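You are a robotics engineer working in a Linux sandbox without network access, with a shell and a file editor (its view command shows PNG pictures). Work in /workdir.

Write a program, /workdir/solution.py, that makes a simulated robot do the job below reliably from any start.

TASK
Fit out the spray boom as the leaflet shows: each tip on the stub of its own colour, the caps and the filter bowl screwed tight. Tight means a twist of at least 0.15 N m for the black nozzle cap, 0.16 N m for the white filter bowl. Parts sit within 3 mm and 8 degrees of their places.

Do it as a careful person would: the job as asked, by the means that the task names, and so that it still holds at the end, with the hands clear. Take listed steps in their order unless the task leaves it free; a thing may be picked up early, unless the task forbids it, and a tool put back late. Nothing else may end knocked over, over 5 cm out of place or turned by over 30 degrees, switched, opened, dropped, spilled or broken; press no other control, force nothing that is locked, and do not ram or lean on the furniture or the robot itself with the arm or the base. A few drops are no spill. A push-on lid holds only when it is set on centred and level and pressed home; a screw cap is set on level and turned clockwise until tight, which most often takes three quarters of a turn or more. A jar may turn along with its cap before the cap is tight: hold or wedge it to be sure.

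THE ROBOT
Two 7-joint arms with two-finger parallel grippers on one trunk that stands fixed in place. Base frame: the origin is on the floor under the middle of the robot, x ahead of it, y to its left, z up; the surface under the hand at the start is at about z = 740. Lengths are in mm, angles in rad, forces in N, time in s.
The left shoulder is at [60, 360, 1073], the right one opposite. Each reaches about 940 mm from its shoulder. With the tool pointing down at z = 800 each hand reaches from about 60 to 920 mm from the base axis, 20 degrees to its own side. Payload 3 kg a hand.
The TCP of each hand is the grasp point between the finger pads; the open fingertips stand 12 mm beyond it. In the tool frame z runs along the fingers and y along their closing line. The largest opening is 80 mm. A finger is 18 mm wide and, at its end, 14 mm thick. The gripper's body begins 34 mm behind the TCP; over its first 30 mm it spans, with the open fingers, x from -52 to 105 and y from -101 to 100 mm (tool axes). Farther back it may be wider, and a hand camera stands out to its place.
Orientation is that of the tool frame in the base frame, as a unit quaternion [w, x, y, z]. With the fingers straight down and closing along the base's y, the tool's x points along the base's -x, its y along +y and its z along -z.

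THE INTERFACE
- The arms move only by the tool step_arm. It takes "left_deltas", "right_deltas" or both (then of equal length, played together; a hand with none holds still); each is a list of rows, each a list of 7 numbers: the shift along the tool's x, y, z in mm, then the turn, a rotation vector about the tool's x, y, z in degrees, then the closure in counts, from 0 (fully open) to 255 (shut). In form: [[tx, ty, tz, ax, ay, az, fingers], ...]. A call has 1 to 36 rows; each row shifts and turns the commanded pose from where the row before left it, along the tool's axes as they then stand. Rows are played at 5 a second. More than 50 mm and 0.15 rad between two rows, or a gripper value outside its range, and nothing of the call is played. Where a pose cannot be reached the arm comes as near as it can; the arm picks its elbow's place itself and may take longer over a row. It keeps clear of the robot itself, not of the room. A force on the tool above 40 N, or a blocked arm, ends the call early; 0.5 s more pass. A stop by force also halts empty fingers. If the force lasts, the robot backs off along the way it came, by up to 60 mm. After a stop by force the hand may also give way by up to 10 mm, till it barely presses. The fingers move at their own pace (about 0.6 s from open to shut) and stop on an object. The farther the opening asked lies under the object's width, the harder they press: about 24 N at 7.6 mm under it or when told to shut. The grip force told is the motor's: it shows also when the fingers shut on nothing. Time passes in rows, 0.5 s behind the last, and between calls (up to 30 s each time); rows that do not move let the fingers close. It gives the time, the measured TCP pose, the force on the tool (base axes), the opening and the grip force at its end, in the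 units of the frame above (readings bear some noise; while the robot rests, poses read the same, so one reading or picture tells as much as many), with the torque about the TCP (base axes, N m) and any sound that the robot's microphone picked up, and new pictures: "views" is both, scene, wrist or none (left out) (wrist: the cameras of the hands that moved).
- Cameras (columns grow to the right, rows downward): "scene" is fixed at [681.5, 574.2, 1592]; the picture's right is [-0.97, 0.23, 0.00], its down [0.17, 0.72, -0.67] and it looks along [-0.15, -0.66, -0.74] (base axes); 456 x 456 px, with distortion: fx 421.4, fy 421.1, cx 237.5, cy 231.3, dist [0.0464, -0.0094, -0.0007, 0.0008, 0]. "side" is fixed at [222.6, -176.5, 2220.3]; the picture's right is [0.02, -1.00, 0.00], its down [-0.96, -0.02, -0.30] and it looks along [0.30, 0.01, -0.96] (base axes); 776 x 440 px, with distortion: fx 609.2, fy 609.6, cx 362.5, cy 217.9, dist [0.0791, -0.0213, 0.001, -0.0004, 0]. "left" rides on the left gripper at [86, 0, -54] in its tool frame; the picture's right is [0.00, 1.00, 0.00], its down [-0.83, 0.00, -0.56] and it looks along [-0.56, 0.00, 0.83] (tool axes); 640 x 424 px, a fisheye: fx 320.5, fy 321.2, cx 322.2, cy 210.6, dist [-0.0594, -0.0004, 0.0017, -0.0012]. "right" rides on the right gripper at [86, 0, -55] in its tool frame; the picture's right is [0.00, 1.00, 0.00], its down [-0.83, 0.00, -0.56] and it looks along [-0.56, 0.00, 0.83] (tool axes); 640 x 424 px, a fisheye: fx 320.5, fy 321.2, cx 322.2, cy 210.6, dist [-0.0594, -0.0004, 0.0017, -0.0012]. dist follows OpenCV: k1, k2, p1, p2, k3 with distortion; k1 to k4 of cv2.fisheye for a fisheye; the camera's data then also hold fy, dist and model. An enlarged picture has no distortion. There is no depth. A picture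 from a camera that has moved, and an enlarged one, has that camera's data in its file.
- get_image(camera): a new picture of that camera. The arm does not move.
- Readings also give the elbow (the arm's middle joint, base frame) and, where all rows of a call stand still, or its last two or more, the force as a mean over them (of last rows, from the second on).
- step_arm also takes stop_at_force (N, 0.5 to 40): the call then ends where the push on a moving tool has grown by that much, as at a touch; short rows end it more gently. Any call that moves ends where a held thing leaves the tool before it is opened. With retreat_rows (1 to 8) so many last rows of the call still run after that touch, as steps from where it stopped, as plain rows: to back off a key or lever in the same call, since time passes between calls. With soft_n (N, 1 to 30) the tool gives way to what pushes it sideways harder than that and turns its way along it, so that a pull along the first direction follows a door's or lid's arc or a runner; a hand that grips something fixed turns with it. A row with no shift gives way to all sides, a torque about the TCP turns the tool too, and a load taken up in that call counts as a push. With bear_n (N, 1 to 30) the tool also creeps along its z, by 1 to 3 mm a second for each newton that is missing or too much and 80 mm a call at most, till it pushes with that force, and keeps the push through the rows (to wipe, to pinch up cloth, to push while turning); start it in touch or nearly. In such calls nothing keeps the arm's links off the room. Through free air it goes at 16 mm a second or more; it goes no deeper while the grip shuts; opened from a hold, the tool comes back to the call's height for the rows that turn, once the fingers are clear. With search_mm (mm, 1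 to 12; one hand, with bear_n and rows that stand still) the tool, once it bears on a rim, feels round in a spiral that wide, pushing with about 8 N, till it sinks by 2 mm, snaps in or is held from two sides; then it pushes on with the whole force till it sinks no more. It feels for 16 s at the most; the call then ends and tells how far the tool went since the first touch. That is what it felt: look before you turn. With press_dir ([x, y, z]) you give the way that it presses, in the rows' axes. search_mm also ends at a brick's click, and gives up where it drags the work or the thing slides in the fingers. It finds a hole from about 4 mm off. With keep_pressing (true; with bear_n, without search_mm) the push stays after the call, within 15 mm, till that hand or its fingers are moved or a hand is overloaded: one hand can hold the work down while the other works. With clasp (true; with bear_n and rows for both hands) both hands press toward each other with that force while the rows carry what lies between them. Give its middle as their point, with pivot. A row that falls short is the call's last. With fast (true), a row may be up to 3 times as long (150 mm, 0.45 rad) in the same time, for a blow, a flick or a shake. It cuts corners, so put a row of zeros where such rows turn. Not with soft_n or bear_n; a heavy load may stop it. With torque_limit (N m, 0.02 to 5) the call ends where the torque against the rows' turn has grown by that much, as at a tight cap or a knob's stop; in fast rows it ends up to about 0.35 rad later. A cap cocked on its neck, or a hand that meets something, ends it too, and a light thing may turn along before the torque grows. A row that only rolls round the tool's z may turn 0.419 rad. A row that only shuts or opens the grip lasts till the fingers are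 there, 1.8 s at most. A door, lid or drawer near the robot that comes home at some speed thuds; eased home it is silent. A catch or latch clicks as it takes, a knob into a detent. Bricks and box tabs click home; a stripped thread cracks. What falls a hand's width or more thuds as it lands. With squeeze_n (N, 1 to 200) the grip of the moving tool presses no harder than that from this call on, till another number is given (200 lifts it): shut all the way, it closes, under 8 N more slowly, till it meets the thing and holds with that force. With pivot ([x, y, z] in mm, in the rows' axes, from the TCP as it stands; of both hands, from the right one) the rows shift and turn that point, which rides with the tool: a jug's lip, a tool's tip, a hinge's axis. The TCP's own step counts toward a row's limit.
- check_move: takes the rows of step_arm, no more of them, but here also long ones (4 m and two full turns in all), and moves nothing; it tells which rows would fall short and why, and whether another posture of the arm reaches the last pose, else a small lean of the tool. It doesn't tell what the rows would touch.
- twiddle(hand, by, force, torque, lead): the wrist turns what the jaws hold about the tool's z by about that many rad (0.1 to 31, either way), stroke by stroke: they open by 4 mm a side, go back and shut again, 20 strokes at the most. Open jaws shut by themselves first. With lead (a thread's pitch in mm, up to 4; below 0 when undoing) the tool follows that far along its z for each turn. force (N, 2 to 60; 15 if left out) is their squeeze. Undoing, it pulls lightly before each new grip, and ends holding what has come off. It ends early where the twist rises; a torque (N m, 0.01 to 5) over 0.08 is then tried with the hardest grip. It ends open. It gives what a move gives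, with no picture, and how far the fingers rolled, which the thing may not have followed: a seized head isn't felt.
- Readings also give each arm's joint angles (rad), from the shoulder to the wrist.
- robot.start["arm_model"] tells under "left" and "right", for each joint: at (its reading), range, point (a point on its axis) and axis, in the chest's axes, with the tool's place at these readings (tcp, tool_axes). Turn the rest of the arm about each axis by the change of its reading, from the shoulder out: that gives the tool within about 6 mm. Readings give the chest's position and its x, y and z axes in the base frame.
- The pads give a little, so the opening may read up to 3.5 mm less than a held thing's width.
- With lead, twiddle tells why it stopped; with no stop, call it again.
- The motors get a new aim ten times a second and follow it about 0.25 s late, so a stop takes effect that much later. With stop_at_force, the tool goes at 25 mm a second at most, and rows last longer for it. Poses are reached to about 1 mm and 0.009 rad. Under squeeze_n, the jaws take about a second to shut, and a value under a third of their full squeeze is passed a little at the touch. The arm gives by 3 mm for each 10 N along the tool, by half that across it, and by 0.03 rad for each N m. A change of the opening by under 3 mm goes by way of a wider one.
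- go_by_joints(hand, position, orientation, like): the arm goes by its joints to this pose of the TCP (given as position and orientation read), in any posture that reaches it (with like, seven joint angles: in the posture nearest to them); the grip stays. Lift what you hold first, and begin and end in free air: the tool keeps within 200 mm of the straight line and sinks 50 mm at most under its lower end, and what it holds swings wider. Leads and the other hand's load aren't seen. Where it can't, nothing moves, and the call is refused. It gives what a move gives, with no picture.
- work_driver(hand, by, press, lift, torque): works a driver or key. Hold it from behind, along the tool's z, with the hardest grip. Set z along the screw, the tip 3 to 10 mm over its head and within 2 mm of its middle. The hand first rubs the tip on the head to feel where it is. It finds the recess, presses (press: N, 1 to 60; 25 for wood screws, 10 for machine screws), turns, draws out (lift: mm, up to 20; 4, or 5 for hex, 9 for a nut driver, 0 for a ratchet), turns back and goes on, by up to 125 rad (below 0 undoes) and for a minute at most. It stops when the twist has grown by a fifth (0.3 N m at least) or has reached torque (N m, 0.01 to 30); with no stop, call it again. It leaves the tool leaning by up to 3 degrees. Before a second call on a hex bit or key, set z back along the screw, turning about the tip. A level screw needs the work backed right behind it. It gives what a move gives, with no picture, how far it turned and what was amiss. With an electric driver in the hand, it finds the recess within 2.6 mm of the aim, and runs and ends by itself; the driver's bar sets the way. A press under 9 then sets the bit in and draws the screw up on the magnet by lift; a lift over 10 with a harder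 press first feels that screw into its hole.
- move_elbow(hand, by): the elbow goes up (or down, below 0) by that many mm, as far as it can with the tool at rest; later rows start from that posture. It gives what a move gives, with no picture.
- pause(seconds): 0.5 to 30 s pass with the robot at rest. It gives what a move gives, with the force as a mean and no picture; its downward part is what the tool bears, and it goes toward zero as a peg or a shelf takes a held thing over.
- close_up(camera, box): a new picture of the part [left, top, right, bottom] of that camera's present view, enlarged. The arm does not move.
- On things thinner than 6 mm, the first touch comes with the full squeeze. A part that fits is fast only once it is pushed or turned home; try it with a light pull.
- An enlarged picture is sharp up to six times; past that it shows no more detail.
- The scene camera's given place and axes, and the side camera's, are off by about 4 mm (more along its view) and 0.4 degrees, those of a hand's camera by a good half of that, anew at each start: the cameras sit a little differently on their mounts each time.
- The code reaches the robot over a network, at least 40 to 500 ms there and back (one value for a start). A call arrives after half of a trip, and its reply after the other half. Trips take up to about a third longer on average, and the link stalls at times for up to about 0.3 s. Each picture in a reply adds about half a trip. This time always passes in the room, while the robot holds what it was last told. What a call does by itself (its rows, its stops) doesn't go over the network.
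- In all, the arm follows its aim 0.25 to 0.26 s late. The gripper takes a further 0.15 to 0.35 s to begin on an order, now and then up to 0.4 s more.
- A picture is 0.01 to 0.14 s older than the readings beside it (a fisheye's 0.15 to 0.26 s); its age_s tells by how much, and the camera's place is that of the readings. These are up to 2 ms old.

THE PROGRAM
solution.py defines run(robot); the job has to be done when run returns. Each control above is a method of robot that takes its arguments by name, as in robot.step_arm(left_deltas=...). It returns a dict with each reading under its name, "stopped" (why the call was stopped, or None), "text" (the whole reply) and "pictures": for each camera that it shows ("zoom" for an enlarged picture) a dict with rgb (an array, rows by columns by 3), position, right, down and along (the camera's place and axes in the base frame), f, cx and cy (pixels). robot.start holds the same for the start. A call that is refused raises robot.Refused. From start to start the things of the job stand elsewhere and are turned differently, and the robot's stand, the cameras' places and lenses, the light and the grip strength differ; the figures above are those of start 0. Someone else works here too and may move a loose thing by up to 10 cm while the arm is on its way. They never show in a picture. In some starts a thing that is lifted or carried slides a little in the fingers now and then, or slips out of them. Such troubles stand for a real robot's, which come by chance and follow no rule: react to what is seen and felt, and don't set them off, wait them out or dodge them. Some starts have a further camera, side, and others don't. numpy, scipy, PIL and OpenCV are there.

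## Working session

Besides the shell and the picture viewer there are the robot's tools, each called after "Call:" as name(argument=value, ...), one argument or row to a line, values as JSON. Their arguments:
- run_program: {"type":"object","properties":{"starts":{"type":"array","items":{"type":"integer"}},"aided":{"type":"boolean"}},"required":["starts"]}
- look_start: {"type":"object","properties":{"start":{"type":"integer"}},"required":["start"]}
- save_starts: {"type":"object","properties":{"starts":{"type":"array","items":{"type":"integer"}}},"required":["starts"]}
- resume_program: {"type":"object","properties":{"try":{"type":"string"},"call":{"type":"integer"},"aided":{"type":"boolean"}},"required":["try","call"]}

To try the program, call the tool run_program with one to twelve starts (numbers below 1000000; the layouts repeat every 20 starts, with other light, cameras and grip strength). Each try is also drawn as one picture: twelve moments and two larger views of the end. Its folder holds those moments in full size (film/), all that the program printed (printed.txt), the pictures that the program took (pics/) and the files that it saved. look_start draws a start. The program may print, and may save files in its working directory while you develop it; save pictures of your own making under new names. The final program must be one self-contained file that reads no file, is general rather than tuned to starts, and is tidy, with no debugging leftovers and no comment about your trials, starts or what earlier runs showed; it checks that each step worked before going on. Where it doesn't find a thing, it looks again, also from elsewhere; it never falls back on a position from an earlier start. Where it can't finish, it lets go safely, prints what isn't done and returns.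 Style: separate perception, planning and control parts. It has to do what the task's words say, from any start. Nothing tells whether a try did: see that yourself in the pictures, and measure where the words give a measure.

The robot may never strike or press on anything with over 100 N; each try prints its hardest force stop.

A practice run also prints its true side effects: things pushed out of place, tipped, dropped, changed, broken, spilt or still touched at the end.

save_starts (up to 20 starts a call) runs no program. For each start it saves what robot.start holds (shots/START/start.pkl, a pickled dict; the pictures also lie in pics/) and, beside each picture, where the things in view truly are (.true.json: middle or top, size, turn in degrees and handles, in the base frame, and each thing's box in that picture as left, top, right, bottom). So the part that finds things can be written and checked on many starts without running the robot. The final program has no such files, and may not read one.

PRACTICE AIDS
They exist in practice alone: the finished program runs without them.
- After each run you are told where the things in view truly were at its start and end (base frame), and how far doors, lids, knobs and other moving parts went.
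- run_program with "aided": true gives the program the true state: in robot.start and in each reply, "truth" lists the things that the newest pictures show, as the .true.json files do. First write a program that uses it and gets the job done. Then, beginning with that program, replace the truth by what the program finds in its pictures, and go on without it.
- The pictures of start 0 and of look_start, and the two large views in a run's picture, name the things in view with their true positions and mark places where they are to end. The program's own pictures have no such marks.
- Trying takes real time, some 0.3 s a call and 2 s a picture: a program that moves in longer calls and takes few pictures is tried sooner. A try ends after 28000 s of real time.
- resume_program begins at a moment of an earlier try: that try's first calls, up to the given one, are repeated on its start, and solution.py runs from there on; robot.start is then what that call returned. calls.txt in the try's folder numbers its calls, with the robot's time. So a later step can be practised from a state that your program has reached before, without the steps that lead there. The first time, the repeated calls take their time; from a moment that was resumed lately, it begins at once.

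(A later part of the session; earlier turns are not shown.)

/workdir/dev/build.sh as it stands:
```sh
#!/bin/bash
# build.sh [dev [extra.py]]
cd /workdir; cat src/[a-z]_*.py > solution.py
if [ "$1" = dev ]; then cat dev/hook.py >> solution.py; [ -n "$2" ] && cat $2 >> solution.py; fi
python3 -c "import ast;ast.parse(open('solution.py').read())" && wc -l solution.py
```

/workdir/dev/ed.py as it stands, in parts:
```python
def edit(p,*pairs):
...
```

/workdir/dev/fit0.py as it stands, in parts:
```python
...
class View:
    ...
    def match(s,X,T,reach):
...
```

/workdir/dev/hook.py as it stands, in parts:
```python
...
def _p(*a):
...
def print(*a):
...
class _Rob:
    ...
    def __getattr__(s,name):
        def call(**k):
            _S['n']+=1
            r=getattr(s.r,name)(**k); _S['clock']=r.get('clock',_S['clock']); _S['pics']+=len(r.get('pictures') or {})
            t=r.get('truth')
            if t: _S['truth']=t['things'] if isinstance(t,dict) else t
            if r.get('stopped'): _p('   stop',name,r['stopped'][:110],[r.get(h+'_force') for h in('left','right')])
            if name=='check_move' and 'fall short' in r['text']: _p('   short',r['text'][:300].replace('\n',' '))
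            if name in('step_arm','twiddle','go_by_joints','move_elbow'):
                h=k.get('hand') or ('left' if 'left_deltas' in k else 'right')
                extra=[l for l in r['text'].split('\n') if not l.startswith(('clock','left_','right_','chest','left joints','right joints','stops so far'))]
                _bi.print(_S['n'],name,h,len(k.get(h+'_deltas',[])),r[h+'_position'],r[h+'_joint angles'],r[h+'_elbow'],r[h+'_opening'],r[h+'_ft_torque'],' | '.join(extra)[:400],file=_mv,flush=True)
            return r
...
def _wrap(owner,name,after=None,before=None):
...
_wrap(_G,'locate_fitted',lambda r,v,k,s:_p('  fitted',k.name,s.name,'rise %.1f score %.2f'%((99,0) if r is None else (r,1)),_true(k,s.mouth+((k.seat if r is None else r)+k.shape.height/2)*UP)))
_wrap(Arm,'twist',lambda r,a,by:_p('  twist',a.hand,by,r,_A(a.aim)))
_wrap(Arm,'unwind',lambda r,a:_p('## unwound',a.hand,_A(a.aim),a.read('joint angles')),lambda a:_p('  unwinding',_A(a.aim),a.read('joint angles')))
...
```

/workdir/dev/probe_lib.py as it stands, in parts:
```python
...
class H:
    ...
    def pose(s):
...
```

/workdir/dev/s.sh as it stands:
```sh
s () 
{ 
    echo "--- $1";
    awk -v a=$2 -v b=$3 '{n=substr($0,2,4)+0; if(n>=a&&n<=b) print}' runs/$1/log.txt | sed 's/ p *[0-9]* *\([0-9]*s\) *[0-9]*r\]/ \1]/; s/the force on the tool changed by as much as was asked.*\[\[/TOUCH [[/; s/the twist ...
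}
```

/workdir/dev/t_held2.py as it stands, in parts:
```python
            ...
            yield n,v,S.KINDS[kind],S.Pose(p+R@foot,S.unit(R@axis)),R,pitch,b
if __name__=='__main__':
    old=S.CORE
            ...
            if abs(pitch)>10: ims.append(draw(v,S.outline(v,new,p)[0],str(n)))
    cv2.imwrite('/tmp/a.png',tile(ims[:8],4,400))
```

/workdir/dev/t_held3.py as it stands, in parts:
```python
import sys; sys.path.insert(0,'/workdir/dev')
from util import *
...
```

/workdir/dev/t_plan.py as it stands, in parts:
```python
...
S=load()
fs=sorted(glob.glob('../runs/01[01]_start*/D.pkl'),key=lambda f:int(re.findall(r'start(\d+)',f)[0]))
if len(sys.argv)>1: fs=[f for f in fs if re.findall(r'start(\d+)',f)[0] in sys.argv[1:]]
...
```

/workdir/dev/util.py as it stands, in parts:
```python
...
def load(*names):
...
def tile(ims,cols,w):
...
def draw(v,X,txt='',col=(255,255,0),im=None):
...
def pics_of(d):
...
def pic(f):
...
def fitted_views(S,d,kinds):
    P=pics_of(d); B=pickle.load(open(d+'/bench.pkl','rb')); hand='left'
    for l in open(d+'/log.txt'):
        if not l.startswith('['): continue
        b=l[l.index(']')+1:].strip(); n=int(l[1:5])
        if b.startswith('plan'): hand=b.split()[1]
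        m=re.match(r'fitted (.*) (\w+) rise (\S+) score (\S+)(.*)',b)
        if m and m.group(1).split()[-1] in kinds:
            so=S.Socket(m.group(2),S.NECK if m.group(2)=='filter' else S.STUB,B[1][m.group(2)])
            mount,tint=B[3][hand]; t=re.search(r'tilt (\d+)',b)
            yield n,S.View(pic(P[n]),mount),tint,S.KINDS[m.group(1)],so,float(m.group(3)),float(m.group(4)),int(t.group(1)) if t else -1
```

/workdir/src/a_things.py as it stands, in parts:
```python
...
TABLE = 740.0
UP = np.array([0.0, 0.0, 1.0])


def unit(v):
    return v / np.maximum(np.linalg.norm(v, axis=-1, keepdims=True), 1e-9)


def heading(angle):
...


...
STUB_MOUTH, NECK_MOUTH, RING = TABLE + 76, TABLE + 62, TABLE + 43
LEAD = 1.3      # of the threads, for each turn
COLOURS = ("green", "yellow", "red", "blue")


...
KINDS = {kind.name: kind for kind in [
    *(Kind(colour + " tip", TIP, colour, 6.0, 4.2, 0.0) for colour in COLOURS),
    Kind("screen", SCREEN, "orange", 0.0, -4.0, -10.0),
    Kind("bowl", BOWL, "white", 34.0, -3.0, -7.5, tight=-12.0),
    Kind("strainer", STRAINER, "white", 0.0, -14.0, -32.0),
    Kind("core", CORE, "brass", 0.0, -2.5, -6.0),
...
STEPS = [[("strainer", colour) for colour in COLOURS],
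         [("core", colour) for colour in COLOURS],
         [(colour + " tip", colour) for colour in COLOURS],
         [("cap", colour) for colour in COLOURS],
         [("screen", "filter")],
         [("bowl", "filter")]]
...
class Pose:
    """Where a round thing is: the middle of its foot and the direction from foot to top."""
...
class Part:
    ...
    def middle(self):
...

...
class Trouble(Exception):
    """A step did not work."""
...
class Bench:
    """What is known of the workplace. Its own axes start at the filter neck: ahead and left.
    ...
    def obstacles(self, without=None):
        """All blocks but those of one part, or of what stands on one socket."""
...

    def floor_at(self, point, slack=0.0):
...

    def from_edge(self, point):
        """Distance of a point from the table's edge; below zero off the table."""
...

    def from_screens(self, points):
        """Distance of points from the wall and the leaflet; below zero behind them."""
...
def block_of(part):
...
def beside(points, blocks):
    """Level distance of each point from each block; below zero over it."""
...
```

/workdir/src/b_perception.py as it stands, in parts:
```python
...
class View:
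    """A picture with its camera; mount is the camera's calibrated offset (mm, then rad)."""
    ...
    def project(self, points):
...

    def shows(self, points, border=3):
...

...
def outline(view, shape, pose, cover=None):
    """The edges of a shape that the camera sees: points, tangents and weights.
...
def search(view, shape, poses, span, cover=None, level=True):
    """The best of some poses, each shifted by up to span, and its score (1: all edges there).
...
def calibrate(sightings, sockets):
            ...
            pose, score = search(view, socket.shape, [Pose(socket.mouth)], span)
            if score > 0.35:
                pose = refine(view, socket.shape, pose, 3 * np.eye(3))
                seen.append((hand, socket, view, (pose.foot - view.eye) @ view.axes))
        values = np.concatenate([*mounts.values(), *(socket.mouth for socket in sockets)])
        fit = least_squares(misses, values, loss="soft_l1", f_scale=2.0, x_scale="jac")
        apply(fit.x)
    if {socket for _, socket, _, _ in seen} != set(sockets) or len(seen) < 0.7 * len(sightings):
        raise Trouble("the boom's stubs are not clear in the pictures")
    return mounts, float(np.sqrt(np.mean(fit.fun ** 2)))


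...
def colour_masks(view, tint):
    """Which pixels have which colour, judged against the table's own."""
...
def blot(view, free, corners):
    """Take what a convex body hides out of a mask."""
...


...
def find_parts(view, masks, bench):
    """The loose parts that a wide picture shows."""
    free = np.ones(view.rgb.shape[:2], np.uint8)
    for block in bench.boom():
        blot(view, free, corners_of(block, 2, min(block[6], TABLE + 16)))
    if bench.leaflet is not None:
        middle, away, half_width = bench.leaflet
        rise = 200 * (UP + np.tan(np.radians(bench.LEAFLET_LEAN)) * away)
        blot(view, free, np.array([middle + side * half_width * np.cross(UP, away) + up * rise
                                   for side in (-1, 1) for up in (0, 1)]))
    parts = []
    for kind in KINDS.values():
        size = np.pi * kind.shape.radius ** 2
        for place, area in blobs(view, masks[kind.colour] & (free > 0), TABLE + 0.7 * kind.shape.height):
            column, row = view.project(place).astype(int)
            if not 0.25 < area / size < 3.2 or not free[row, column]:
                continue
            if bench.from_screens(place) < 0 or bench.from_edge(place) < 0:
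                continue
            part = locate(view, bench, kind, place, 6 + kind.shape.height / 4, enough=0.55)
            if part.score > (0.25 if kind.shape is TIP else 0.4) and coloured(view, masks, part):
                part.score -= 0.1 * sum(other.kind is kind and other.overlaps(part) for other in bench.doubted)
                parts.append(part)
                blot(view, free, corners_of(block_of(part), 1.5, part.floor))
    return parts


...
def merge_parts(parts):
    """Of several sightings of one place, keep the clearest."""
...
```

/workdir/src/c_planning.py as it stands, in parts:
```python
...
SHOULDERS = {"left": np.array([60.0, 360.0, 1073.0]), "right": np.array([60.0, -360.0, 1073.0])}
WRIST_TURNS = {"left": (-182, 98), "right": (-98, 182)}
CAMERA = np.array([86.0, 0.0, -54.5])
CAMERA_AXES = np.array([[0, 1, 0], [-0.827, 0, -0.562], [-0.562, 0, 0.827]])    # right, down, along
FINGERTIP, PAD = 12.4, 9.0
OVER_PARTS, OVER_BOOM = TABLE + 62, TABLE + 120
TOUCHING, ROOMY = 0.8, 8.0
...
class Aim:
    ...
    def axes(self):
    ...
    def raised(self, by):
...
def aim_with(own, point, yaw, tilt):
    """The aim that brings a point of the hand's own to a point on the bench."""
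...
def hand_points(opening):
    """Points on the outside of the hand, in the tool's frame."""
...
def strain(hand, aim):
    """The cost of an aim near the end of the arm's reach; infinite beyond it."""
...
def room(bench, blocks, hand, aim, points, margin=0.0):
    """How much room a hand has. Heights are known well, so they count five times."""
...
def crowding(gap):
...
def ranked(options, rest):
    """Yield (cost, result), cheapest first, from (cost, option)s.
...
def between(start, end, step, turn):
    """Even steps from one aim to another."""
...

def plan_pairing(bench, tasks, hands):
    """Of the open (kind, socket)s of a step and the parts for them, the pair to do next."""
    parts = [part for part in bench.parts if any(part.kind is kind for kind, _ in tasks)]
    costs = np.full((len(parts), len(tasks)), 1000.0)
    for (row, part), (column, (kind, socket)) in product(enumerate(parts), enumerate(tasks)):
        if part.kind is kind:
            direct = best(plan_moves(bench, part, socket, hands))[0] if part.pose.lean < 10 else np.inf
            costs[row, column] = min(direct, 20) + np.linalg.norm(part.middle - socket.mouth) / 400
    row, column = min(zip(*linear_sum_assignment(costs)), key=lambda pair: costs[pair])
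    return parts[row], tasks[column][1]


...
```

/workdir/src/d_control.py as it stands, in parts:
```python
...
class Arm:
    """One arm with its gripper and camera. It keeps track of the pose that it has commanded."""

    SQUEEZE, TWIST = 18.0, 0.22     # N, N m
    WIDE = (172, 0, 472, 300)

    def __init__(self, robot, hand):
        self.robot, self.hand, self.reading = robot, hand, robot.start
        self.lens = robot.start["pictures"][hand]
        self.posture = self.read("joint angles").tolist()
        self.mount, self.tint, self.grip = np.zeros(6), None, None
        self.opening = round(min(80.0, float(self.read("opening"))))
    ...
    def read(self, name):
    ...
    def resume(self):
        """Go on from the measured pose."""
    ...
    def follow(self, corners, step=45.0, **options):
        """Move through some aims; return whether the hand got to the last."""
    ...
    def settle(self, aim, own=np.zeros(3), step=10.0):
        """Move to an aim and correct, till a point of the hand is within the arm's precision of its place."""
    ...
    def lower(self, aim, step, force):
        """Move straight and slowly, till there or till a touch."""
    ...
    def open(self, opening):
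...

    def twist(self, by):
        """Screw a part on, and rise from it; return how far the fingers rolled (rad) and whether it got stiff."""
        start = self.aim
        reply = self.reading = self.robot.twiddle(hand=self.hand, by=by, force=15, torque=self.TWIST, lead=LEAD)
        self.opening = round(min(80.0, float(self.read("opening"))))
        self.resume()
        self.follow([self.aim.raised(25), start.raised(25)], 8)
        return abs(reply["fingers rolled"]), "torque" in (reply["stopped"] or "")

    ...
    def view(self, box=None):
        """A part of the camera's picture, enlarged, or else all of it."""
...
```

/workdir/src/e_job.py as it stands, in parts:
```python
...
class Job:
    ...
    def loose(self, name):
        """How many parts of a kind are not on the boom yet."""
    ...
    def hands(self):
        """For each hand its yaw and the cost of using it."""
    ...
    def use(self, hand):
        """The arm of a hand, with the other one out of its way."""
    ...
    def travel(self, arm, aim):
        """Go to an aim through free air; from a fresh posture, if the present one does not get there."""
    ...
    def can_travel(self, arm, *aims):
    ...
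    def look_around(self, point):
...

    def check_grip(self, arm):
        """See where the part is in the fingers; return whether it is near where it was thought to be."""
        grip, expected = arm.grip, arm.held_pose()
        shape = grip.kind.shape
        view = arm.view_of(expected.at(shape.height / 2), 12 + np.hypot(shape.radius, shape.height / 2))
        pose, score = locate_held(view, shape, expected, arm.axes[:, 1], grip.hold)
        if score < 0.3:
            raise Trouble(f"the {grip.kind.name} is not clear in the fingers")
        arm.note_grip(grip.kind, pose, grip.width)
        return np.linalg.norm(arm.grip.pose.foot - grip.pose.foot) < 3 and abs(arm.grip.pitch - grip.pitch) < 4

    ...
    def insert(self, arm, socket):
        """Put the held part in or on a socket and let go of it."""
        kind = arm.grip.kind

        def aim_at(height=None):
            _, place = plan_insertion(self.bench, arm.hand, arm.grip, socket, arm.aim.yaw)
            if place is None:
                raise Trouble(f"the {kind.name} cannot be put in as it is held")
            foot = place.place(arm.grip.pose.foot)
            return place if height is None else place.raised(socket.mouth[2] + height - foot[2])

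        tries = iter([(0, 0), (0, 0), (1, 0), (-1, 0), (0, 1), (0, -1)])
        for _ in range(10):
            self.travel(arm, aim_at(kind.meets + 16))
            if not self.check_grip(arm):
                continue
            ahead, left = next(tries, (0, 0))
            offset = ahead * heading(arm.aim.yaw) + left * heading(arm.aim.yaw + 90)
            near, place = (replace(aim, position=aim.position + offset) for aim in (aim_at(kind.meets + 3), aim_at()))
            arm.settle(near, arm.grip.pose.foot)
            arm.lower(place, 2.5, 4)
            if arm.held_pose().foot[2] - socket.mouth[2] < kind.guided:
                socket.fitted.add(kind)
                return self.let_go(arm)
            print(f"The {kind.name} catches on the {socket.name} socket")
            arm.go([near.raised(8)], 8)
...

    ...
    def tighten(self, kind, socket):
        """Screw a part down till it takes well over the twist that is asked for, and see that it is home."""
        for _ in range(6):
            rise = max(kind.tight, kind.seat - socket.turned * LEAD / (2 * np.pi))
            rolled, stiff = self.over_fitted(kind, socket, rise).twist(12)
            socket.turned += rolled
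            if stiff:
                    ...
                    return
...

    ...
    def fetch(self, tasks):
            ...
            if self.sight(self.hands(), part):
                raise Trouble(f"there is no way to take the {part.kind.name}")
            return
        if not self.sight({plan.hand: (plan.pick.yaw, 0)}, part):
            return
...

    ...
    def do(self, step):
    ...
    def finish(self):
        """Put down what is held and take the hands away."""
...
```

```bash
cd /workdir && for s in 2 3 4 5 8 13 15 17; do echo -n "$s: "; grep -o "known [0-9]*" runs/023_start$s/log.txt | cut -d' ' -f2 | tr '\n' ' '; echo; done; cat > dev/t_note.py <<'E'
import sys; sys.path.insert(0,'/workdir/dev')
from util import *
S=load()
def bench(d):
    B,M,P,C=pickle.load(open(d+'/bench.pkl','rb'))
    b=S.Bench({k:v for k,v in M.items() if k!='filter'}); b.sockets['filter'].mouth=M['filter']; b.__dict__.update(B)
    b.parts=[S.Part(S.KINDS[n],S.Pose(f,a),s) for n,f,a,s in P]
    return b,C
def wide_views(d,b,C):
    P=pics_of(d); last=0
    for l in open(d+'/log.txt'):
        if not l.startswith('['): continue
        t=l[l.index(']')+1:].strip(); n=int(l[1:5])
        m=re.match(r'## Fitted: (.*) on the (\w+)',t)
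        if m: b.sockets[m.group(2)].fitted.add(S.KINDS[m.group(1)])
        if t.startswith(('sight','looked')) and n!=last:
            last=n; z=pic(P[n]); hand=t.split()[2] if t.startswith('sight') else 'right'
            v=S.View(z,C[hand][0]); yield n,v,S.colour_masks(v,C[hand][1])
if __name__=='__main__':
    ims=[]
    for d in sys.argv[1:]:
        b,C=bench(d)
        for n,v,m in wide_views(d,b,C):
            for p in S.merge_parts(S.find_parts(v,m,b)):
                if p.score>0.5 and not any(map(p.overlaps,b.parts)):
                    b.parts.append(p); print(d,n,p.kind.name,p.middle.round(),round(p.pose.lean),'%.2f'%p.score,'dist %.0f'%np.linalg.norm(p.middle-v.eye))
                    im=draw(v,S.outline(v,p.kind.shape,p.pose)[0][::3],''); u=np.clip(v.project(p.middle).astype(int),110,530)
                    im=np.ascontiguousarray(im[u[1]-110:u[1]+110,u[0]-110:u[0]+110]); cv2.putText(im,f'{d[-2:]} {n} {p.kind.name} {p.score:.2f}',(2,14),0,.5,(0,255,255),1); ims.append(im)
    cv2.imwrite('/tmp/a.png',tile(ims,8,200))
E
time python3 dev/t_note.py runs/023_start15 runs/023_start17 runs/023_start3
```

```text
2: 18 17 16 17 18 21 21 21 19 19 19 18 17 16 15 14 13 13 12 2 1 
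3: 18 17 17 16 16 17 17 17 17 17 16 15 14 13 12 11 10 9 9 2 1 
4: 18 17 16 15 16 16 16 16 15 14 13 12 11 10 9 8 2 1 
5: 18 17 18 17 16 15 14 13 12 11 10 11 11 11 11 10 11 10 11 2 1 
8: 18 18 17 16 15 14 13 12 11 10 9 8 7 7 7 7 7 7 7 7 7 7 7 7 7 
13: 18 17 16 15 14 13 12 11 10 9 8 7 7 7 7 7 6 5 6 5 4 2 1 
15: 18 19 20 21 21 21 22 22 22 21 20 20 20 22 22 22 21 21 21 23 22 23 23 23 22 2 1 
17: 18 18 18 18 18 17 18 19 19 18 18 18 19 19 18 19 18 19 20 2 1 
runs/023_start15 158 cap [794. 274. 756.] 90 0.68 dist 221
runs/023_start15 158 cap [794. 209. 756.] 90 0.66 dist 222
runs/023_start15 182 cap [791. 115. 756.] 90 0.60 dist 218
runs/023_start15 182 cap [808. 177. 756.] 90 0.56 dist 218
runs/023_start15 207 cap [853. 449. 756.] 90 0.65 dist 219
runs/023_start15 207 cap [854. 385. 756.] 90 0.62 dist 220
runs/023_start15 235 cap [593. 439. 756.] 90 0.65 dist 233
runs/023_start15 262 cap [574. 398. 756.] 90 0.62 dist 236
runs/023_start15 286 cap [549. 290. 756.] 90 0.70 dist 228
runs/023_start15 286 cap [526. 351. 776.] 90 0.53 dist 198
runs/023_start15 312 cap [515. 230. 756.] 90 0.62 dist 229
runs/023_start15 338 cap [ 559. -204.  756.] 90 0.54 dist 211
runs/023_start15 412 yellow tip [ 417. -136.  749.] 121 0.82 dist 334
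runs/023_start15 416 cap [ 422. -212.  756.] 90 0.57 dist 209
runs/023_start15 416 cap [ 482. -175.  756.] 90 0.53 dist 209
runs/023_start15 443 yellow tip [391. 137. 749.] 0 0.82 dist 158
runs/023_start15 511 cap [463. 149. 756.] 90 0.61 dist 208
runs/023_start15 511 cap [445.  81. 756.] 90 0.54 dist 208
runs/023_start15 576 cap [553.  38. 756.] 90 0.57 dist 219
runs/023_start15 576 cap [524. -69. 756.] 90 0.51 dist 219
runs/023_start15 622 cap [ 738. -144.  756.] 90 0.61 dist 213
runs/023_start15 750 cap [826.   5. 756.] 90 0.56 dist 257
runs/023_start15 750 cap [851.  99. 756.] 90 0.52 dist 257
runs/023_start17 153 cap [557. 112. 756.] 90 0.59 dist 219
runs/023_start17 185 strainer [686. 207. 746.] 83 0.52 dist 364
runs/023_start17 185 cap [876. 452. 756.] 90 0.52 dist 526
runs/023_start17 244 strainer [ 429. -126.  753.] 0 0.71 dist 167
runs/023_start17 244 cap [ 482. -196.  756.] 90 0.52 dist 227
runs/023_start17 265 cap [567. 233. 756.] 90 0.60 dist 236
runs/023_start17 265 cap [584. 296. 756.] 90 0.58 dist 236
runs/023_start17 296 cap [564. 186. 756.] 90 0.62 dist 237
runs/023_start17 362 cap [566. 144. 756.] 90 0.61 dist 228
runs/023_start17 395 cap [ 792. -427.  756.] 90 0.61 dist 204
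runs/023_start17 416 cap [ 548. -531.  756.] 90 0.61 dist 203
runs/023_start17 416 cap [ 548. -460.  756.] 90 0.54 dist 205
runs/023_start17 441 cap [ 638. -577.  756.] 90 0.60 dist 205
runs/023_start17 496 cap [ 733. -223.  756.] 90 0.63 dist 217
runs/023_start17 496 cap [ 749. -281.  756.] 90 0.57 dist 216
runs/023_start17 591 cap [ 843. -120.  756.] 90 0.59 dist 215
runs/023_start17 591 cap [813.  -4. 756.] 90 0.52 dist 219
runs/023_start17 634 cap [727. -98. 756.] 90 0.52 dist 218
runs/023_start17 681 cap [735. 462. 756.] 90 0.63 dist 248
runs/023_start17 681 cap [735. 393. 756.] 90 0.63 dist 250
runs/023_start3 205 cap [826. 330. 756.] 90 0.66 dist 216
runs/023_start3 262 cap [900. 286. 756.] 90 0.60 dist 228
runs/023_start3 289 cap [891. 238. 776.] 90 0.56 dist 198
runs/023_start3 289 cap [889. 180. 776.] 90 0.51 dist 197
runs/023_start3 336 cap [907. 110. 776.] 90 0.64 dist 220
runs/023_start3 379 cap [947.  50. 756.] 90 0.58 dist 257
runs/023_start3 463 core [498. 176. 746.] 0 0.76 dist 331
real	3m30.846s
user	6m24.048s
sys	0m14.360s
```

View /tmp/a.png

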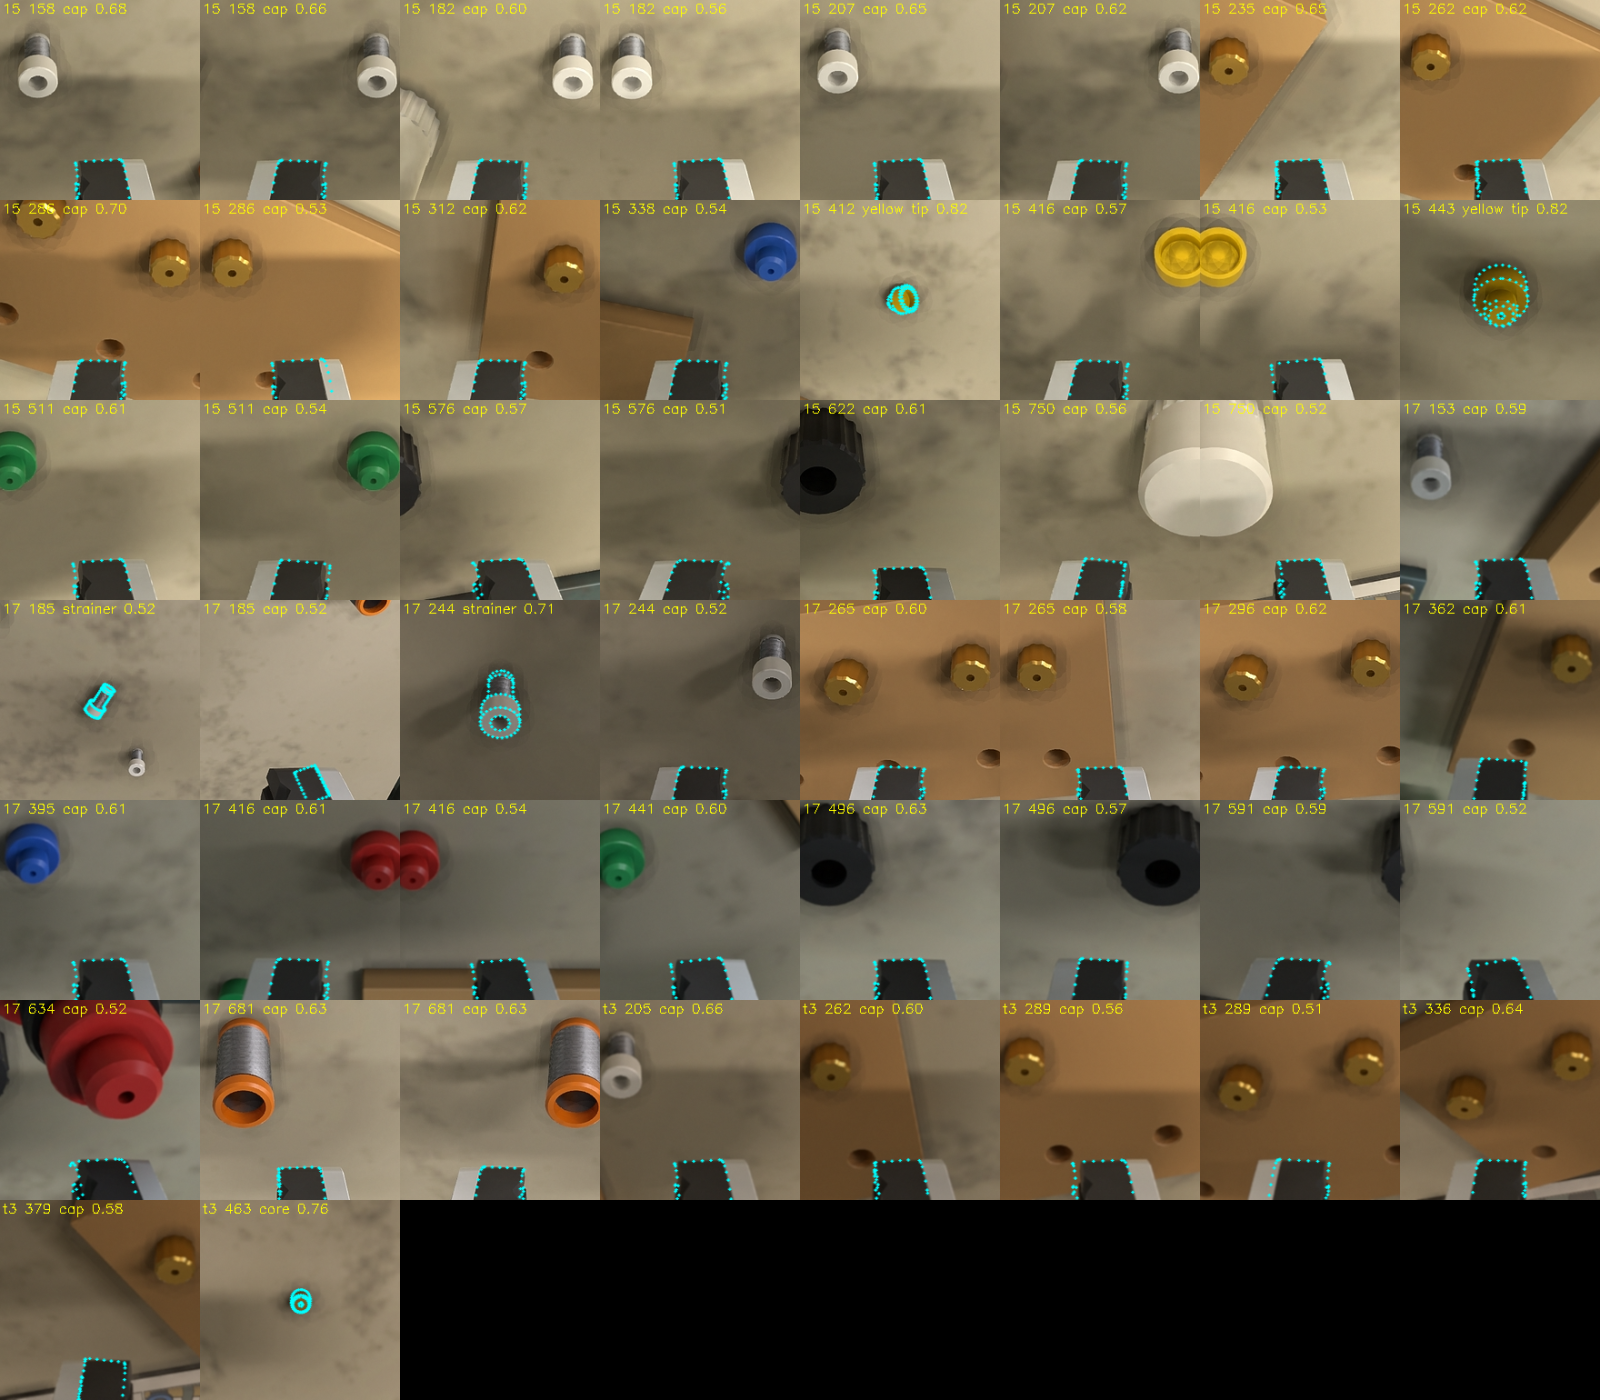

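```bash
cd /workdir && python3 - <<'E'
import sys; sys.path.insert(0,'/workdir/dev')
from ed import edit
edit('src/c_planning.py',('''CAMERA = np.array([86.0, 0.0, -54.5])
CAMERA_AXES = np.array([[0, 1, 0], [-0.827, 0, -0.562], [-0.562, 0, 0.827]])    # right, down, along
FINGERTIP, PAD = 12.4, 9.0
''',''))
edit('src/a_things.py',('''UP = np.array([0.0, 0.0, 1.0])
''','''UP = np.array([0.0, 0.0, 1.0])

# A hand's camera and fingers, in the tool's frame.
CAMERA = np.array([86.0, 0.0, -54.5])
CAMERA_AXES = np.array([[0, 1, 0], [-0.827, 0, -0.562], [-0.562, 0, 0.827]])    # right, down, along
FINGERTIP, PAD = 12.4, 9.0
'''))
edit('src/b_perception.py',('''    """The loose parts that a wide picture shows."""
    free = np.ones(view.rgb.shape[:2], np.uint8)
''','''    """The loose parts that a wide picture from a hand's camera shows."""
    free = np.ones(view.rgb.shape[:2], np.uint8)
    fingers = np.array(list(product((-PAD - 3, PAD + 3), (-70, 70), (-25, FINGERTIP + 3))))
    blot(view, free, view.eye + (fingers - CAMERA) @ CAMERA_AXES.T @ view.axes.T)
'''))
edit('src/c_planning.py',('''def plan_pairing(''','''def plan_drags(bench, part, hands):
    """Ways, best first, to drag a part into the open with the shut fingertips on its top, as (hand, aim, shift)."""
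    blocks, points = bench.obstacles(part), hand_points(0)
    walls, top = blocks[blocks[:, 6] > part.floor + 2], np.r_[part.middle[:2], block_of(part)[6]]
    shifts = []
    for shift in (35 * heading(angle) for angle in range(0, 360, 15)):
        way = top + np.linspace(0, 1, 10)[:, None] * shift
        gaps = np.minimum(beside(way, walls).min(1), bench.from_screens(way) - 30)
        if gaps.min() > min(gaps[0] - 0.5, part.kind.shape.radius + 2) and bench.from_edge(way[-1]) > 30:
            shifts.append(((gaps[0] - gaps[-1]) / 5 + 3 * (bench.floor_at(way[-1], -8) < part.floor - 2), shift))

    def rest(option):
        hand, yaw, tilt, own, shift = option
        aim = aim_with(own, top, yaw, tilt)
        aims = [aim, *between(aim, replace(aim, position=aim.position + shift), 12, 1)]
        cost = max(strain(hand, aims[0]), strain(hand, aims[-1]))
        if cost < np.inf:
            cost += crowding(min(room(bench, blocks, hand, step, points) for step in aims))
        return cost, (hand, aim, shift)

    options = product(hands, range(-240, 241, 10), (0, -8, -14, -20, 10, 20), (0, -6.5, 6.5), (0, -11, 11),
                      sorted(shifts, key=lambda option: option[0])[:3])
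    return (drag for _, drag in ranked(
        [(cost + hands[hand][1] + abs(yaw) / 120 + abs(tilt) / 3 + (abs(x) + abs(y)) / 10,
          (hand, yaw, tilt, np.array([x, y, FINGERTIP]), shift)) for hand, yaw, tilt, x, y, (cost, shift) in options], rest))


def plan_pairing('''))
edit('src/e_job.py',('''    def check_grip(self, arm):''','''    def drag(self, part):
        """Draw a part away from whatever leaves the fingers no room."""
        for hand, aim, shift in islice(plan_drags(self.bench, part, self.hands()), 8):
            arm = self.use(hand)
            arm.open(0)
            if self.can_travel(arm, aim):
                break
        else:
            raise Trouble(f"there is no way to take the {part.kind.name}")
        print(f"Dragging the {part.kind.name} into the open")
        self.travel(arm, aim.raised(25))
        arm.settle(aim.raised(10))
        arm.lower(aim.raised(-2), 1.5, 3)
        arm.follow([replace(arm.aim, position=arm.aim.position + shift)], 2, bear_n=4)
        arm.follow([arm.aim.raised(24)], 8)
        self.bench.parts.remove(part)
        self.look_around(part.middle + shift)

    def check_grip(self, arm):'''),
('''                raise Trouble(f"there is no way to take the {part.kind.name}")
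            return
''','''                self.drag(part)
            return
'''),
('''        tries = iter([(0, 0), (0, 0), (1, 0), (-1, 0), (0, 1), (0, -1)])
        for _ in range(10):
            self.travel(arm, aim_at(kind.meets + 16))
            if not self.check_grip(arm):
                continue
            ahead, left = next(tries, (0, 0))
''','''        for ahead, left, force in ((0, 0, 4), (0, 0, 8), (1, 0, 8), (-1, 0, 8), (0, 1, 8), (0, -1, 8)):
            for _ in range(3):
                self.travel(arm, aim_at(kind.meets + 16))
                if self.check_grip(arm):
                    break
'''),('arm.lower(place, 2.5, 4)','arm.lower(place, 2.5, force)'),
('''        for _ in range(6):
            rise = max(kind.tight''','''        for torque in TWISTS:
            rise = max(kind.tight'''),('.twist(12)','.twist(12, torque)'))
edit('src/d_control.py',('SQUEEZE, TWIST = 18.0, 0.22     # N, N m','SQUEEZE = 18.0      # N'),('def twist(self, by):','def twist(self, by, torque):'),('torque=self.TWIST','torque=torque'))
edit('src/a_things.py',('''LEAD = 1.3      # of the threads, for each turn
''','''LEAD = 1.3      # of the threads, for each turn
TWISTS = (0.22, 0.22, 0.22, 0.21, 0.20, 0.19, 0.19)     # N m, for each round of screwing: a weak grip may slip
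'''))
E
sed -i "s/lambda r,a,by:_p('  twist'/lambda r,a,by,t:_p('  twist'/" dev/hook.py
cat >> dev/hook.py <<'E'
E
cat > dev/resume.py <<'E'

def _restore(robot,d,upto):
    import re
    n=int(re.findall(r'start(\d+)',d)[0])
    st=_pk.load(open(f'/workdir/shots/{n%20}/start.pkl','rb'))
    post={h:st[h+'_joint angles'] for h in SHOULDERS}
    robot.start=dict(robot.start); robot.start['pictures']=st['pictures']
    job=Job(robot)
    B,M,P,C=_pk.load(open(f'/workdir/runs/{d}/bench.pkl','rb'))
    b=job.bench=Bench({k:v for k,v in M.items() if k!='filter'}); b.sockets['filter'].mouth=M['filter']; b.__dict__.update(B)
    b.parts=[Part(KINDS[n],Pose(f,a),s) for n,f,a,s in P]
    for h,a in job.arms.items(): a.mount,a.tint=C[h]; a.posture=list(map(float,post[h]))
    for l in open(f'/workdir/runs/{d}/log.txt'):
        if not l.startswith('[') or int(l[1:5])>upto: continue
        t=l[l.index(']')+1:].strip()
        m=re.match(r'## Fitted: (.*) on the (\w+)',t)
        if m: b.sockets[m.group(2)].fitted.add(KINDS[m.group(1)]); job.todo.remove(m.groups())
        if t.startswith('sight'): job.active=t.split()[2]
        if t.startswith('plan'): last=np.array(re.search(r'pick \[(.*?)\]',t).group(1).split(),float)
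        if t.startswith('picked'): b.parts=[p for p in b.parts if np.linalg.norm((p.middle-last)[:2])>18]
    b.parts=[p for p in b.parts if job.loose(p.kind.name)]
    return job
E
cat > /tmp/x.py <<'E'
exec(open('/workdir/dev/resume.py').read())
_wrap(Arm,'follow',lambda r,a,c,*x,**k:_p('   follow',r,k,a.read('position'),a.read('force')) if k else None)
def _run(robot):
    job=_restore(robot,'023_start8',460)
    job.do(STEPS[2]); job.finish()
E
dev/build.sh dev /tmp/x.py; ls shots | head -30 | tr '\n' ' '; sed -n '458,461p' runs/023_start8/calls.txt; grep -E "^44[3-7] " runs/023_start13/moves.txt | cut -c1-330
```

```text
1873 solution.py
0 1 10 11 12 13 14 15 16 17 18 19 2 3 4 5 6 7 8 9 458 832.7 s step_arm
459 833.1 s close_up
460 834.4 s close_up
461 839.8 s step_arm
443 step_arm right 1 [488.9, -152.7, 820.5] [0.274, 0.29, 0.159, 2.471, -0.134, 0.386, -0.133] [223.5, -301.9, 1353.4] 33.3 [0.01, 0.0, 0.02] 
444 step_arm right 10 [490.8, -148.4, 816.6] [0.03, 0.452, 0.326, 2.695, -0.145, -0.522, -0.257] [269.7, -327.6, 1322.8] 33.3 [0.02, 0.02, -0.01] 
445 step_arm right 13 [491.0, -148.1, 790.9] [-0.063, 0.572, 0.447, 2.66, 0.014, -0.578, -0.449] [296.9, -340.2, 1300.1] 33.3 [0.03, 0.02, 0.01] right hand out of reach, approached as far as the arm can: row 6 (row 6: joint 6 at its end (1 is at the shoulder); short by 5.0 mm and 0.0 rad)
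446 step_arm right 2 [491.0, -148.1, 791.0] [-0.061, 0.572, 0.447, 2.662, 0.014, -0.578, -0.447] [295.4, -339.3, 1299.2] 33.3 [-0.01, -0.01, -0.02] 
447 step_arm right 3 [491.4, -148.9, 817.7] [-0.103, 0.473, 0.487, 2.697, -0.007, -0.515, -0.407] [273.1, -344.3, 1323.0] 33.3 [-0.01, -0.01, -0.02] 
```

Call:
resume_program(
  try="023_start8",
  call=460,
  aided=true,
)

```text
start 8: the program ran to its end; ended at 936 s after 44 calls; force stops 0; side effects: none; picture: runs/024_start8/film.png
truly, at the start (base frame, mm): white nozzle strainer middle [566.0, 30.0, 753.0], turned 112.0 degrees; brass swirl core middle [680.0, 121.0, 766.0], turned -81.0 degrees; green nozzle tip middle [584.0, -456.0, 748.0], turned -96.0 degrees; white nozzle strainer middle [469.0, 62.0, 753.0], turned -10.0 degrees; brass swirl core middle [687.0, 75.0, 766.0], turned -81.0 degrees; yellow nozzle tip middle [792.0, -694.0, 748.0], turned -66.0 degrees; white nozzle strainer middle [671.0, -249.0, 753.0], turned -55.0 degrees; brass swirl core middle [694.0, 30.0, 766.0], turned -81.0 degrees; red nozzle tip middle [621.0, -594.0, 760.0], turned 160.0 degrees; white nozzle strainer middle [495.0, -275.0, 753.0], turned -16.0 degrees; brass swirl core middle [701.0, -16.0, 766.0], turned -81.0 degrees; blue nozzle tip middle [483.0, -568.0, 748.0], turned -102.0 degrees; orange filter screen middle [448.0, -87.0, 762.0], turned 89.0 degrees; black nozzle cap middle [731.0, -656.0, 751.0], turned 29.0 degrees; black nozzle cap middle [768.0, -543.0, 751.0], turned 70.0 degrees; black nozzle cap middle [470.0, -504.0, 751.0], turned -54.0 degrees
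truly, at the end (base frame, mm): white nozzle strainer middle [600.0, -182.0, 797.0], turned 79.0 degrees; brass swirl core middle [600.0, -95.0, 816.0], turned -97.0 degrees; green nozzle tip middle [600.0, -95.0, 825.0], turned -81.0 degrees; white nozzle strainer middle [600.0, -95.0, 797.0], turned -12.0 degrees; brass swirl core middle [600.0, -181.0, 818.0], turned -79.0 degrees; yellow nozzle tip middle [605.0, -180.0, 828.0], turned -51.0 degrees; white nozzle strainer middle [600.0, -338.0, 797.0], turned -80.0 degrees; brass swirl core middle [601.0, -337.0, 818.0], turned -95.0 degrees; red nozzle tip middle [605.0, -337.0, 827.0], turned 161.0 degrees; white nozzle strainer middle [600.0, -425.0, 797.0], turned -12.0 degrees; brass swirl core middle [601.0, -425.0, 818.0], turned -104.0 degrees; blue nozzle tip middle [604.0, -425.0, 828.0], turned -88.0 degrees; orange filter screen middle [448.0, -87.0, 762.0], turned 89.0 degrees; black nozzle cap middle [731.0, -656.0, 751.0], turned 29.0 degrees; black nozzle cap middle [768.0, -543.0, 751.0], turned 70.0 degrees; black nozzle cap middle [470.0, -504.0, 751.0], turned -54.0 degrees
end 44 calls 7 pics 935 s 889 real 44 cpu 235 MB
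```

```bash
cd /workdir && . dev/s.sh; s 024_start8 0 100; cut -c1-60,130-330 runs/024_start8/moves.txt | head -24; ls runs/024_start8/film
```

```text
--- 024_start8
[   4 832s] sight True right green tip [ 583.8  -455.68  748.65] lean 0 dir 0 score 0.84 ERR [-0.2   0.32  0.65] tilt 0 known 7
[   6 866s] ## Dragging the green tip into the open
[   9 873s]    stop step_arm stopped in row 8 (right hand): TOUCH [[-0.4, 0.3, -0.3], [0.4, 0.4, -0.2]]
[   9 873s]    follow False {'stop_at_force': 3} [ 572.9 -466.1  767.4] [ 0.4  0.4 -0.2]
[  10 878s]    follow True {'bear_n': 4} [ 540.9 -475.6  766.8] [ 2.  -0.5  7.3]
[  15 884s]   looked around [ 550.   -464.74  748.65] known 7
[  19 889s] sight True right green tip [ 552.03 -464.93  748.65] lean 0 dir 0 score 0.85 ERR [0.03 0.07 0.65] tilt 0 known 7
[  20 889s]   plan right direct pick [ 552.  -464.9  754.4] yaw 0 tilt 0 op 33 place [600.1 -94.6 829.7] yaw 15 tilt 0
[  23 899s]    follow True {'stop_at_force': 5} [ 552.2 -464.9  752.9] [ 0.2 -0.7  0.3]
[  26 906s]   picked op 18.5 grip [ 0.17  0.   13.8 ] pitch -0.0 elbow [ 260.8 -429.2 1320.4]
[  29 911s]   held score 0.60 shift [-0.06 -0.02 -0.1 ] turn 0.0 ERR [-0.12  0.24  0.55] tilt 0
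[  37 924s]    follow True {'stop_at_force': 4} [599.9 -94.6 830.7] [ 0.2 -0.4 -0.1]
[  37 924s]   let go at [599.67 -94.66 816.8 ] lean 0.0 F [ 0.2 -0.4 -0.1] op 18.5
[  42 929s]   fitted green tip green rise -0.6 score 1.00 ERR [ 0.14  0.38 -0.86] tilt 0
[  42 929s] ## Fitted: green tip on the green socket
[  44 935s] end
2 step_arm right 6 [574.7, -458.1, 820.6] [-0.269, 0.379, 0., -0.01, -0.01] 
5 step_arm right 1 [575.2, -457.3, 820.6] [-0.267, 0.38, 0.0 0.0, 0.0] 
7 step_arm right 9 [572.8, -464.6, 792.9] [-0.394, 0.471, 0. 0.05, 0.0] 
8 step_arm right 3 [573.2, -466.8, 776.6] [-0.424, 0.525, 0. 0.01, 0.03] 
9 step_arm right 9 [572.9, -466.1, 767.4] [-0.422, 0.555, 0.0.03, -0.01] stopped in row 8 (right hand): the force on the tool changed by as much as was asked; the commanded pose now lies on the row's line, as far along as the tool got
10 step_arm right 19 [540.9, -475.6, 766.8] [-0.522, 0.531, 8, -0.08, 0.0] 
11 step_arm right 4 [539.1, -475.1, 788.5] [-0.52, 0.452, 0. 0.03, 0.01] 
12 step_arm right 2 [539.2, -475.2, 788.4] [-0.52, 0.454, 0., -0.04, -0.04] 
14 step_arm right 10 [501.7, -465.8, 996.0] [-0.496, -0.182,-0.01, -0.01] 
17 step_arm right 10 [541.8, -463.0, 819.4] [-0.442, 0.328, , 0.01, -0.02] 
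21 step_arm right 1 [541.8, -462.9, 819.3] [-0.442, 0.328, 002, -0.02, -0.02] 
22 step_arm right 6 [551.9, -463.7, 812.8] [-0.431, 0.365, 0 -0.01, 0.0] 
23 step_arm right 13 [552.2, -464.9, 752.9] [-0.38, 0.529, 0, 0.03, -0.01] 
24 step_arm right 2 [552.2, -465.0, 753.9] [-0.382, 0.525, 0, 0.02, 0.0] 
25 step_arm right 1 [552.2, -465.0, 753.8] [-0.38, 0.525, 0. 0.0, 0.01] 
26 step_arm right 5 [552.1, -465.8, 779.1] [-0.401, 0.457, 0, 0.0, -0.01] 
27 step_arm right 16 [600.0, -94.6, 848.7] [0.066, 0.52, 0.3.0, 0.03] 
28 step_arm right 2 [600.1, -94.7, 848.8] [0.066, 0.52, 0.390.0, 0.02] 
30 step_arm right 3 [601.2, -95.9, 836.1] [0.075, 0.546, 0.3.0, -0.04] 
31 step_arm right 2 [601.3, -95.9, 836.2] [0.075, 0.546, 0.3.01, 0.0] 
32 step_arm right 2 [600.2, -93.5, 838.1] [0.077, 0.543, 0.30.01, -0.02] 
33 step_arm right 2 [600.2, -93.5, 838.1] [0.077, 0.543, 0.3.0, 0.0] 
34 step_arm right 2 [601.1, -94.3, 837.9] [0.075, 0.543, 0.30.01, 0.03] 
35 step_arm right 2 [600.5, -95.1, 838.9] [0.073, 0.539, 0.3.01, 0.02] 
00_0s.png
01_39s.png
02_63s.png
03_113s.png
04_162s.png
05_200s.png
06_307s.png
07_379s.png
08_525s.png
09_718s.png
10_797s.png
11_936s.png
```

View /workdir/runs/024_start8/film.png

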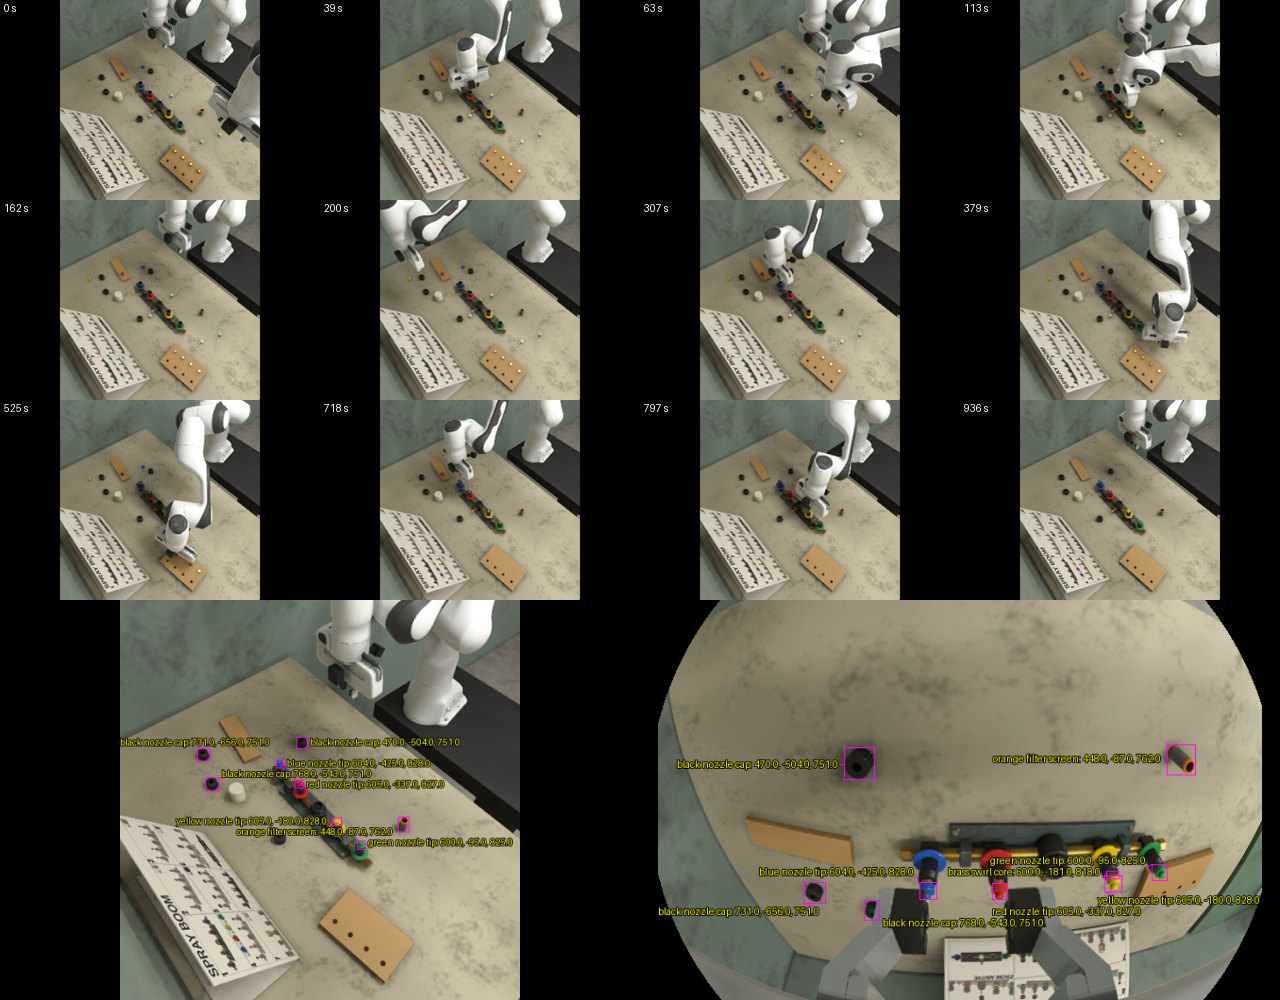

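```bash
cd /workdir && ls runs/024_start8/pics | tail -12; cat > /tmp/x.py <<'E'
exec(open('/workdir/dev/resume.py').read())
def _tr(tag,r):
    t=r.get('truth'); t=t['things'] if isinstance(t,dict) else t
    _p(tag,[(x['name'].split()[0],x['centre'],x.get('tilt')) for x in t or [] if x['centre'][2]>810 and 'strainer' not in x['name']])
_wrap(Arm,'follow',lambda r,a,c,*x,**k:(_p('   follow',r,k,a.read('position'),a.read('force')),_tr('',a.robot.get_image(camera='scene'))))
def _run(robot):
    _tr('start',robot.get_image(camera='scene'))
    job=_restore(robot,'023_start8',460)
    job.drag([p for p in job.bench.parts if p.kind.name=='green tip'][0])
E
dev/build.sh dev /tmp/x.py
```

```text
515_zoom.json
515_zoom.png
527_zoom.json
527_zoom.png
530_zoom.json
530_zoom.png
531_zoom.json
531_zoom.png
541_zoom.json
541_zoom.png
555_zoom.json
555_zoom.png
1877 solution.py
```

Call:
resume_program(
  try="023_start8",
  call=460,
  aided=true,
)

```text
start 8: the program ran to its end; ended at 884 s after 26 calls; force stops 0; side effects: none; picture: runs/025_start8/film.png
truly, at the start (base frame, mm): white nozzle strainer middle [566.0, 30.0, 753.0], turned 112.0 degrees; brass swirl core middle [680.0, 121.0, 766.0], turned -81.0 degrees; green nozzle tip middle [584.0, -456.0, 748.0], turned -96.0 degrees; white nozzle strainer middle [469.0, 62.0, 753.0], turned -10.0 degrees; brass swirl core middle [687.0, 75.0, 766.0], turned -81.0 degrees; yellow nozzle tip middle [792.0, -694.0, 748.0], turned -66.0 degrees; white nozzle strainer middle [671.0, -249.0, 753.0], turned -55.0 degrees; brass swirl core middle [694.0, 30.0, 766.0], turned -81.0 degrees; red nozzle tip middle [621.0, -594.0, 760.0], turned 160.0 degrees; white nozzle strainer middle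 [495.0, -275.0, 753.0], turned -16.0 degrees; brass swirl core middle [701.0, -16.0, 766.0], turned -81.0 degrees; blue nozzle tip middle [483.0, -568.0, 748.0], turned -102.0 degrees; orange filter screen middle [448.0, -87.0, 762.0], turned 89.0 degrees; black nozzle cap middle [731.0, -656.0, 751.0], turned 29.0 degrees; black nozzle cap middle [768.0, -543.0, 751.0], turned 70.0 degrees; black nozzle cap middle [470.0, -504.0, 751.0], turned -54.0 degrees
truly, at the end (base frame, mm): brass swirl core middle [600.0, -95.0, 816.0], turned -97.0 degrees; green nozzle tip middle [552.0, -464.0, 748.0], turned -96.0 degrees; brass swirl core middle [600.0, -181.0, 818.0], turned -79.0 degrees; yellow nozzle tip middle [605.0, -180.0, 828.0], turned -51.0 degrees; white nozzle strainer middle [600.0, -338.0, 797.0], turned -80.0 degrees; brass swirl core middle [601.0, -337.0, 818.0], turned -95.0 degrees; red nozzle tip middle [605.0, -337.0, 827.0], turned 161.0 degrees; white nozzle strainer middle [600.0, -425.0, 797.0], turned -12.0 degrees; brass swirl core middle [601.0, -425.0, 818.0], turned -104.0 degrees; blue nozzle tip middle [604.0, -425.0, 828.0], turned -88.0 degrees; orange filter screen middle [448.0, -87.0, 762.0], turned 89.0 degrees; black nozzle cap middle [731.0, -656.0, 751.0], turned 29.0 degrees; black nozzle cap middle [768.0, -543.0, 751.0], turned 70.0 degrees; black nozzle cap middle [470.0, -504.0, 751.0], turned -54.0 degrees; black nozzle cap middle [723.0, -273.0, 751.0], turned -38.0 degrees; white filter bowl middle [733.0, -459.0, 765.0], turned -69.0 degrees
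end 26 calls 12 pics 882 s 102 real 31 cpu 165 MB
```

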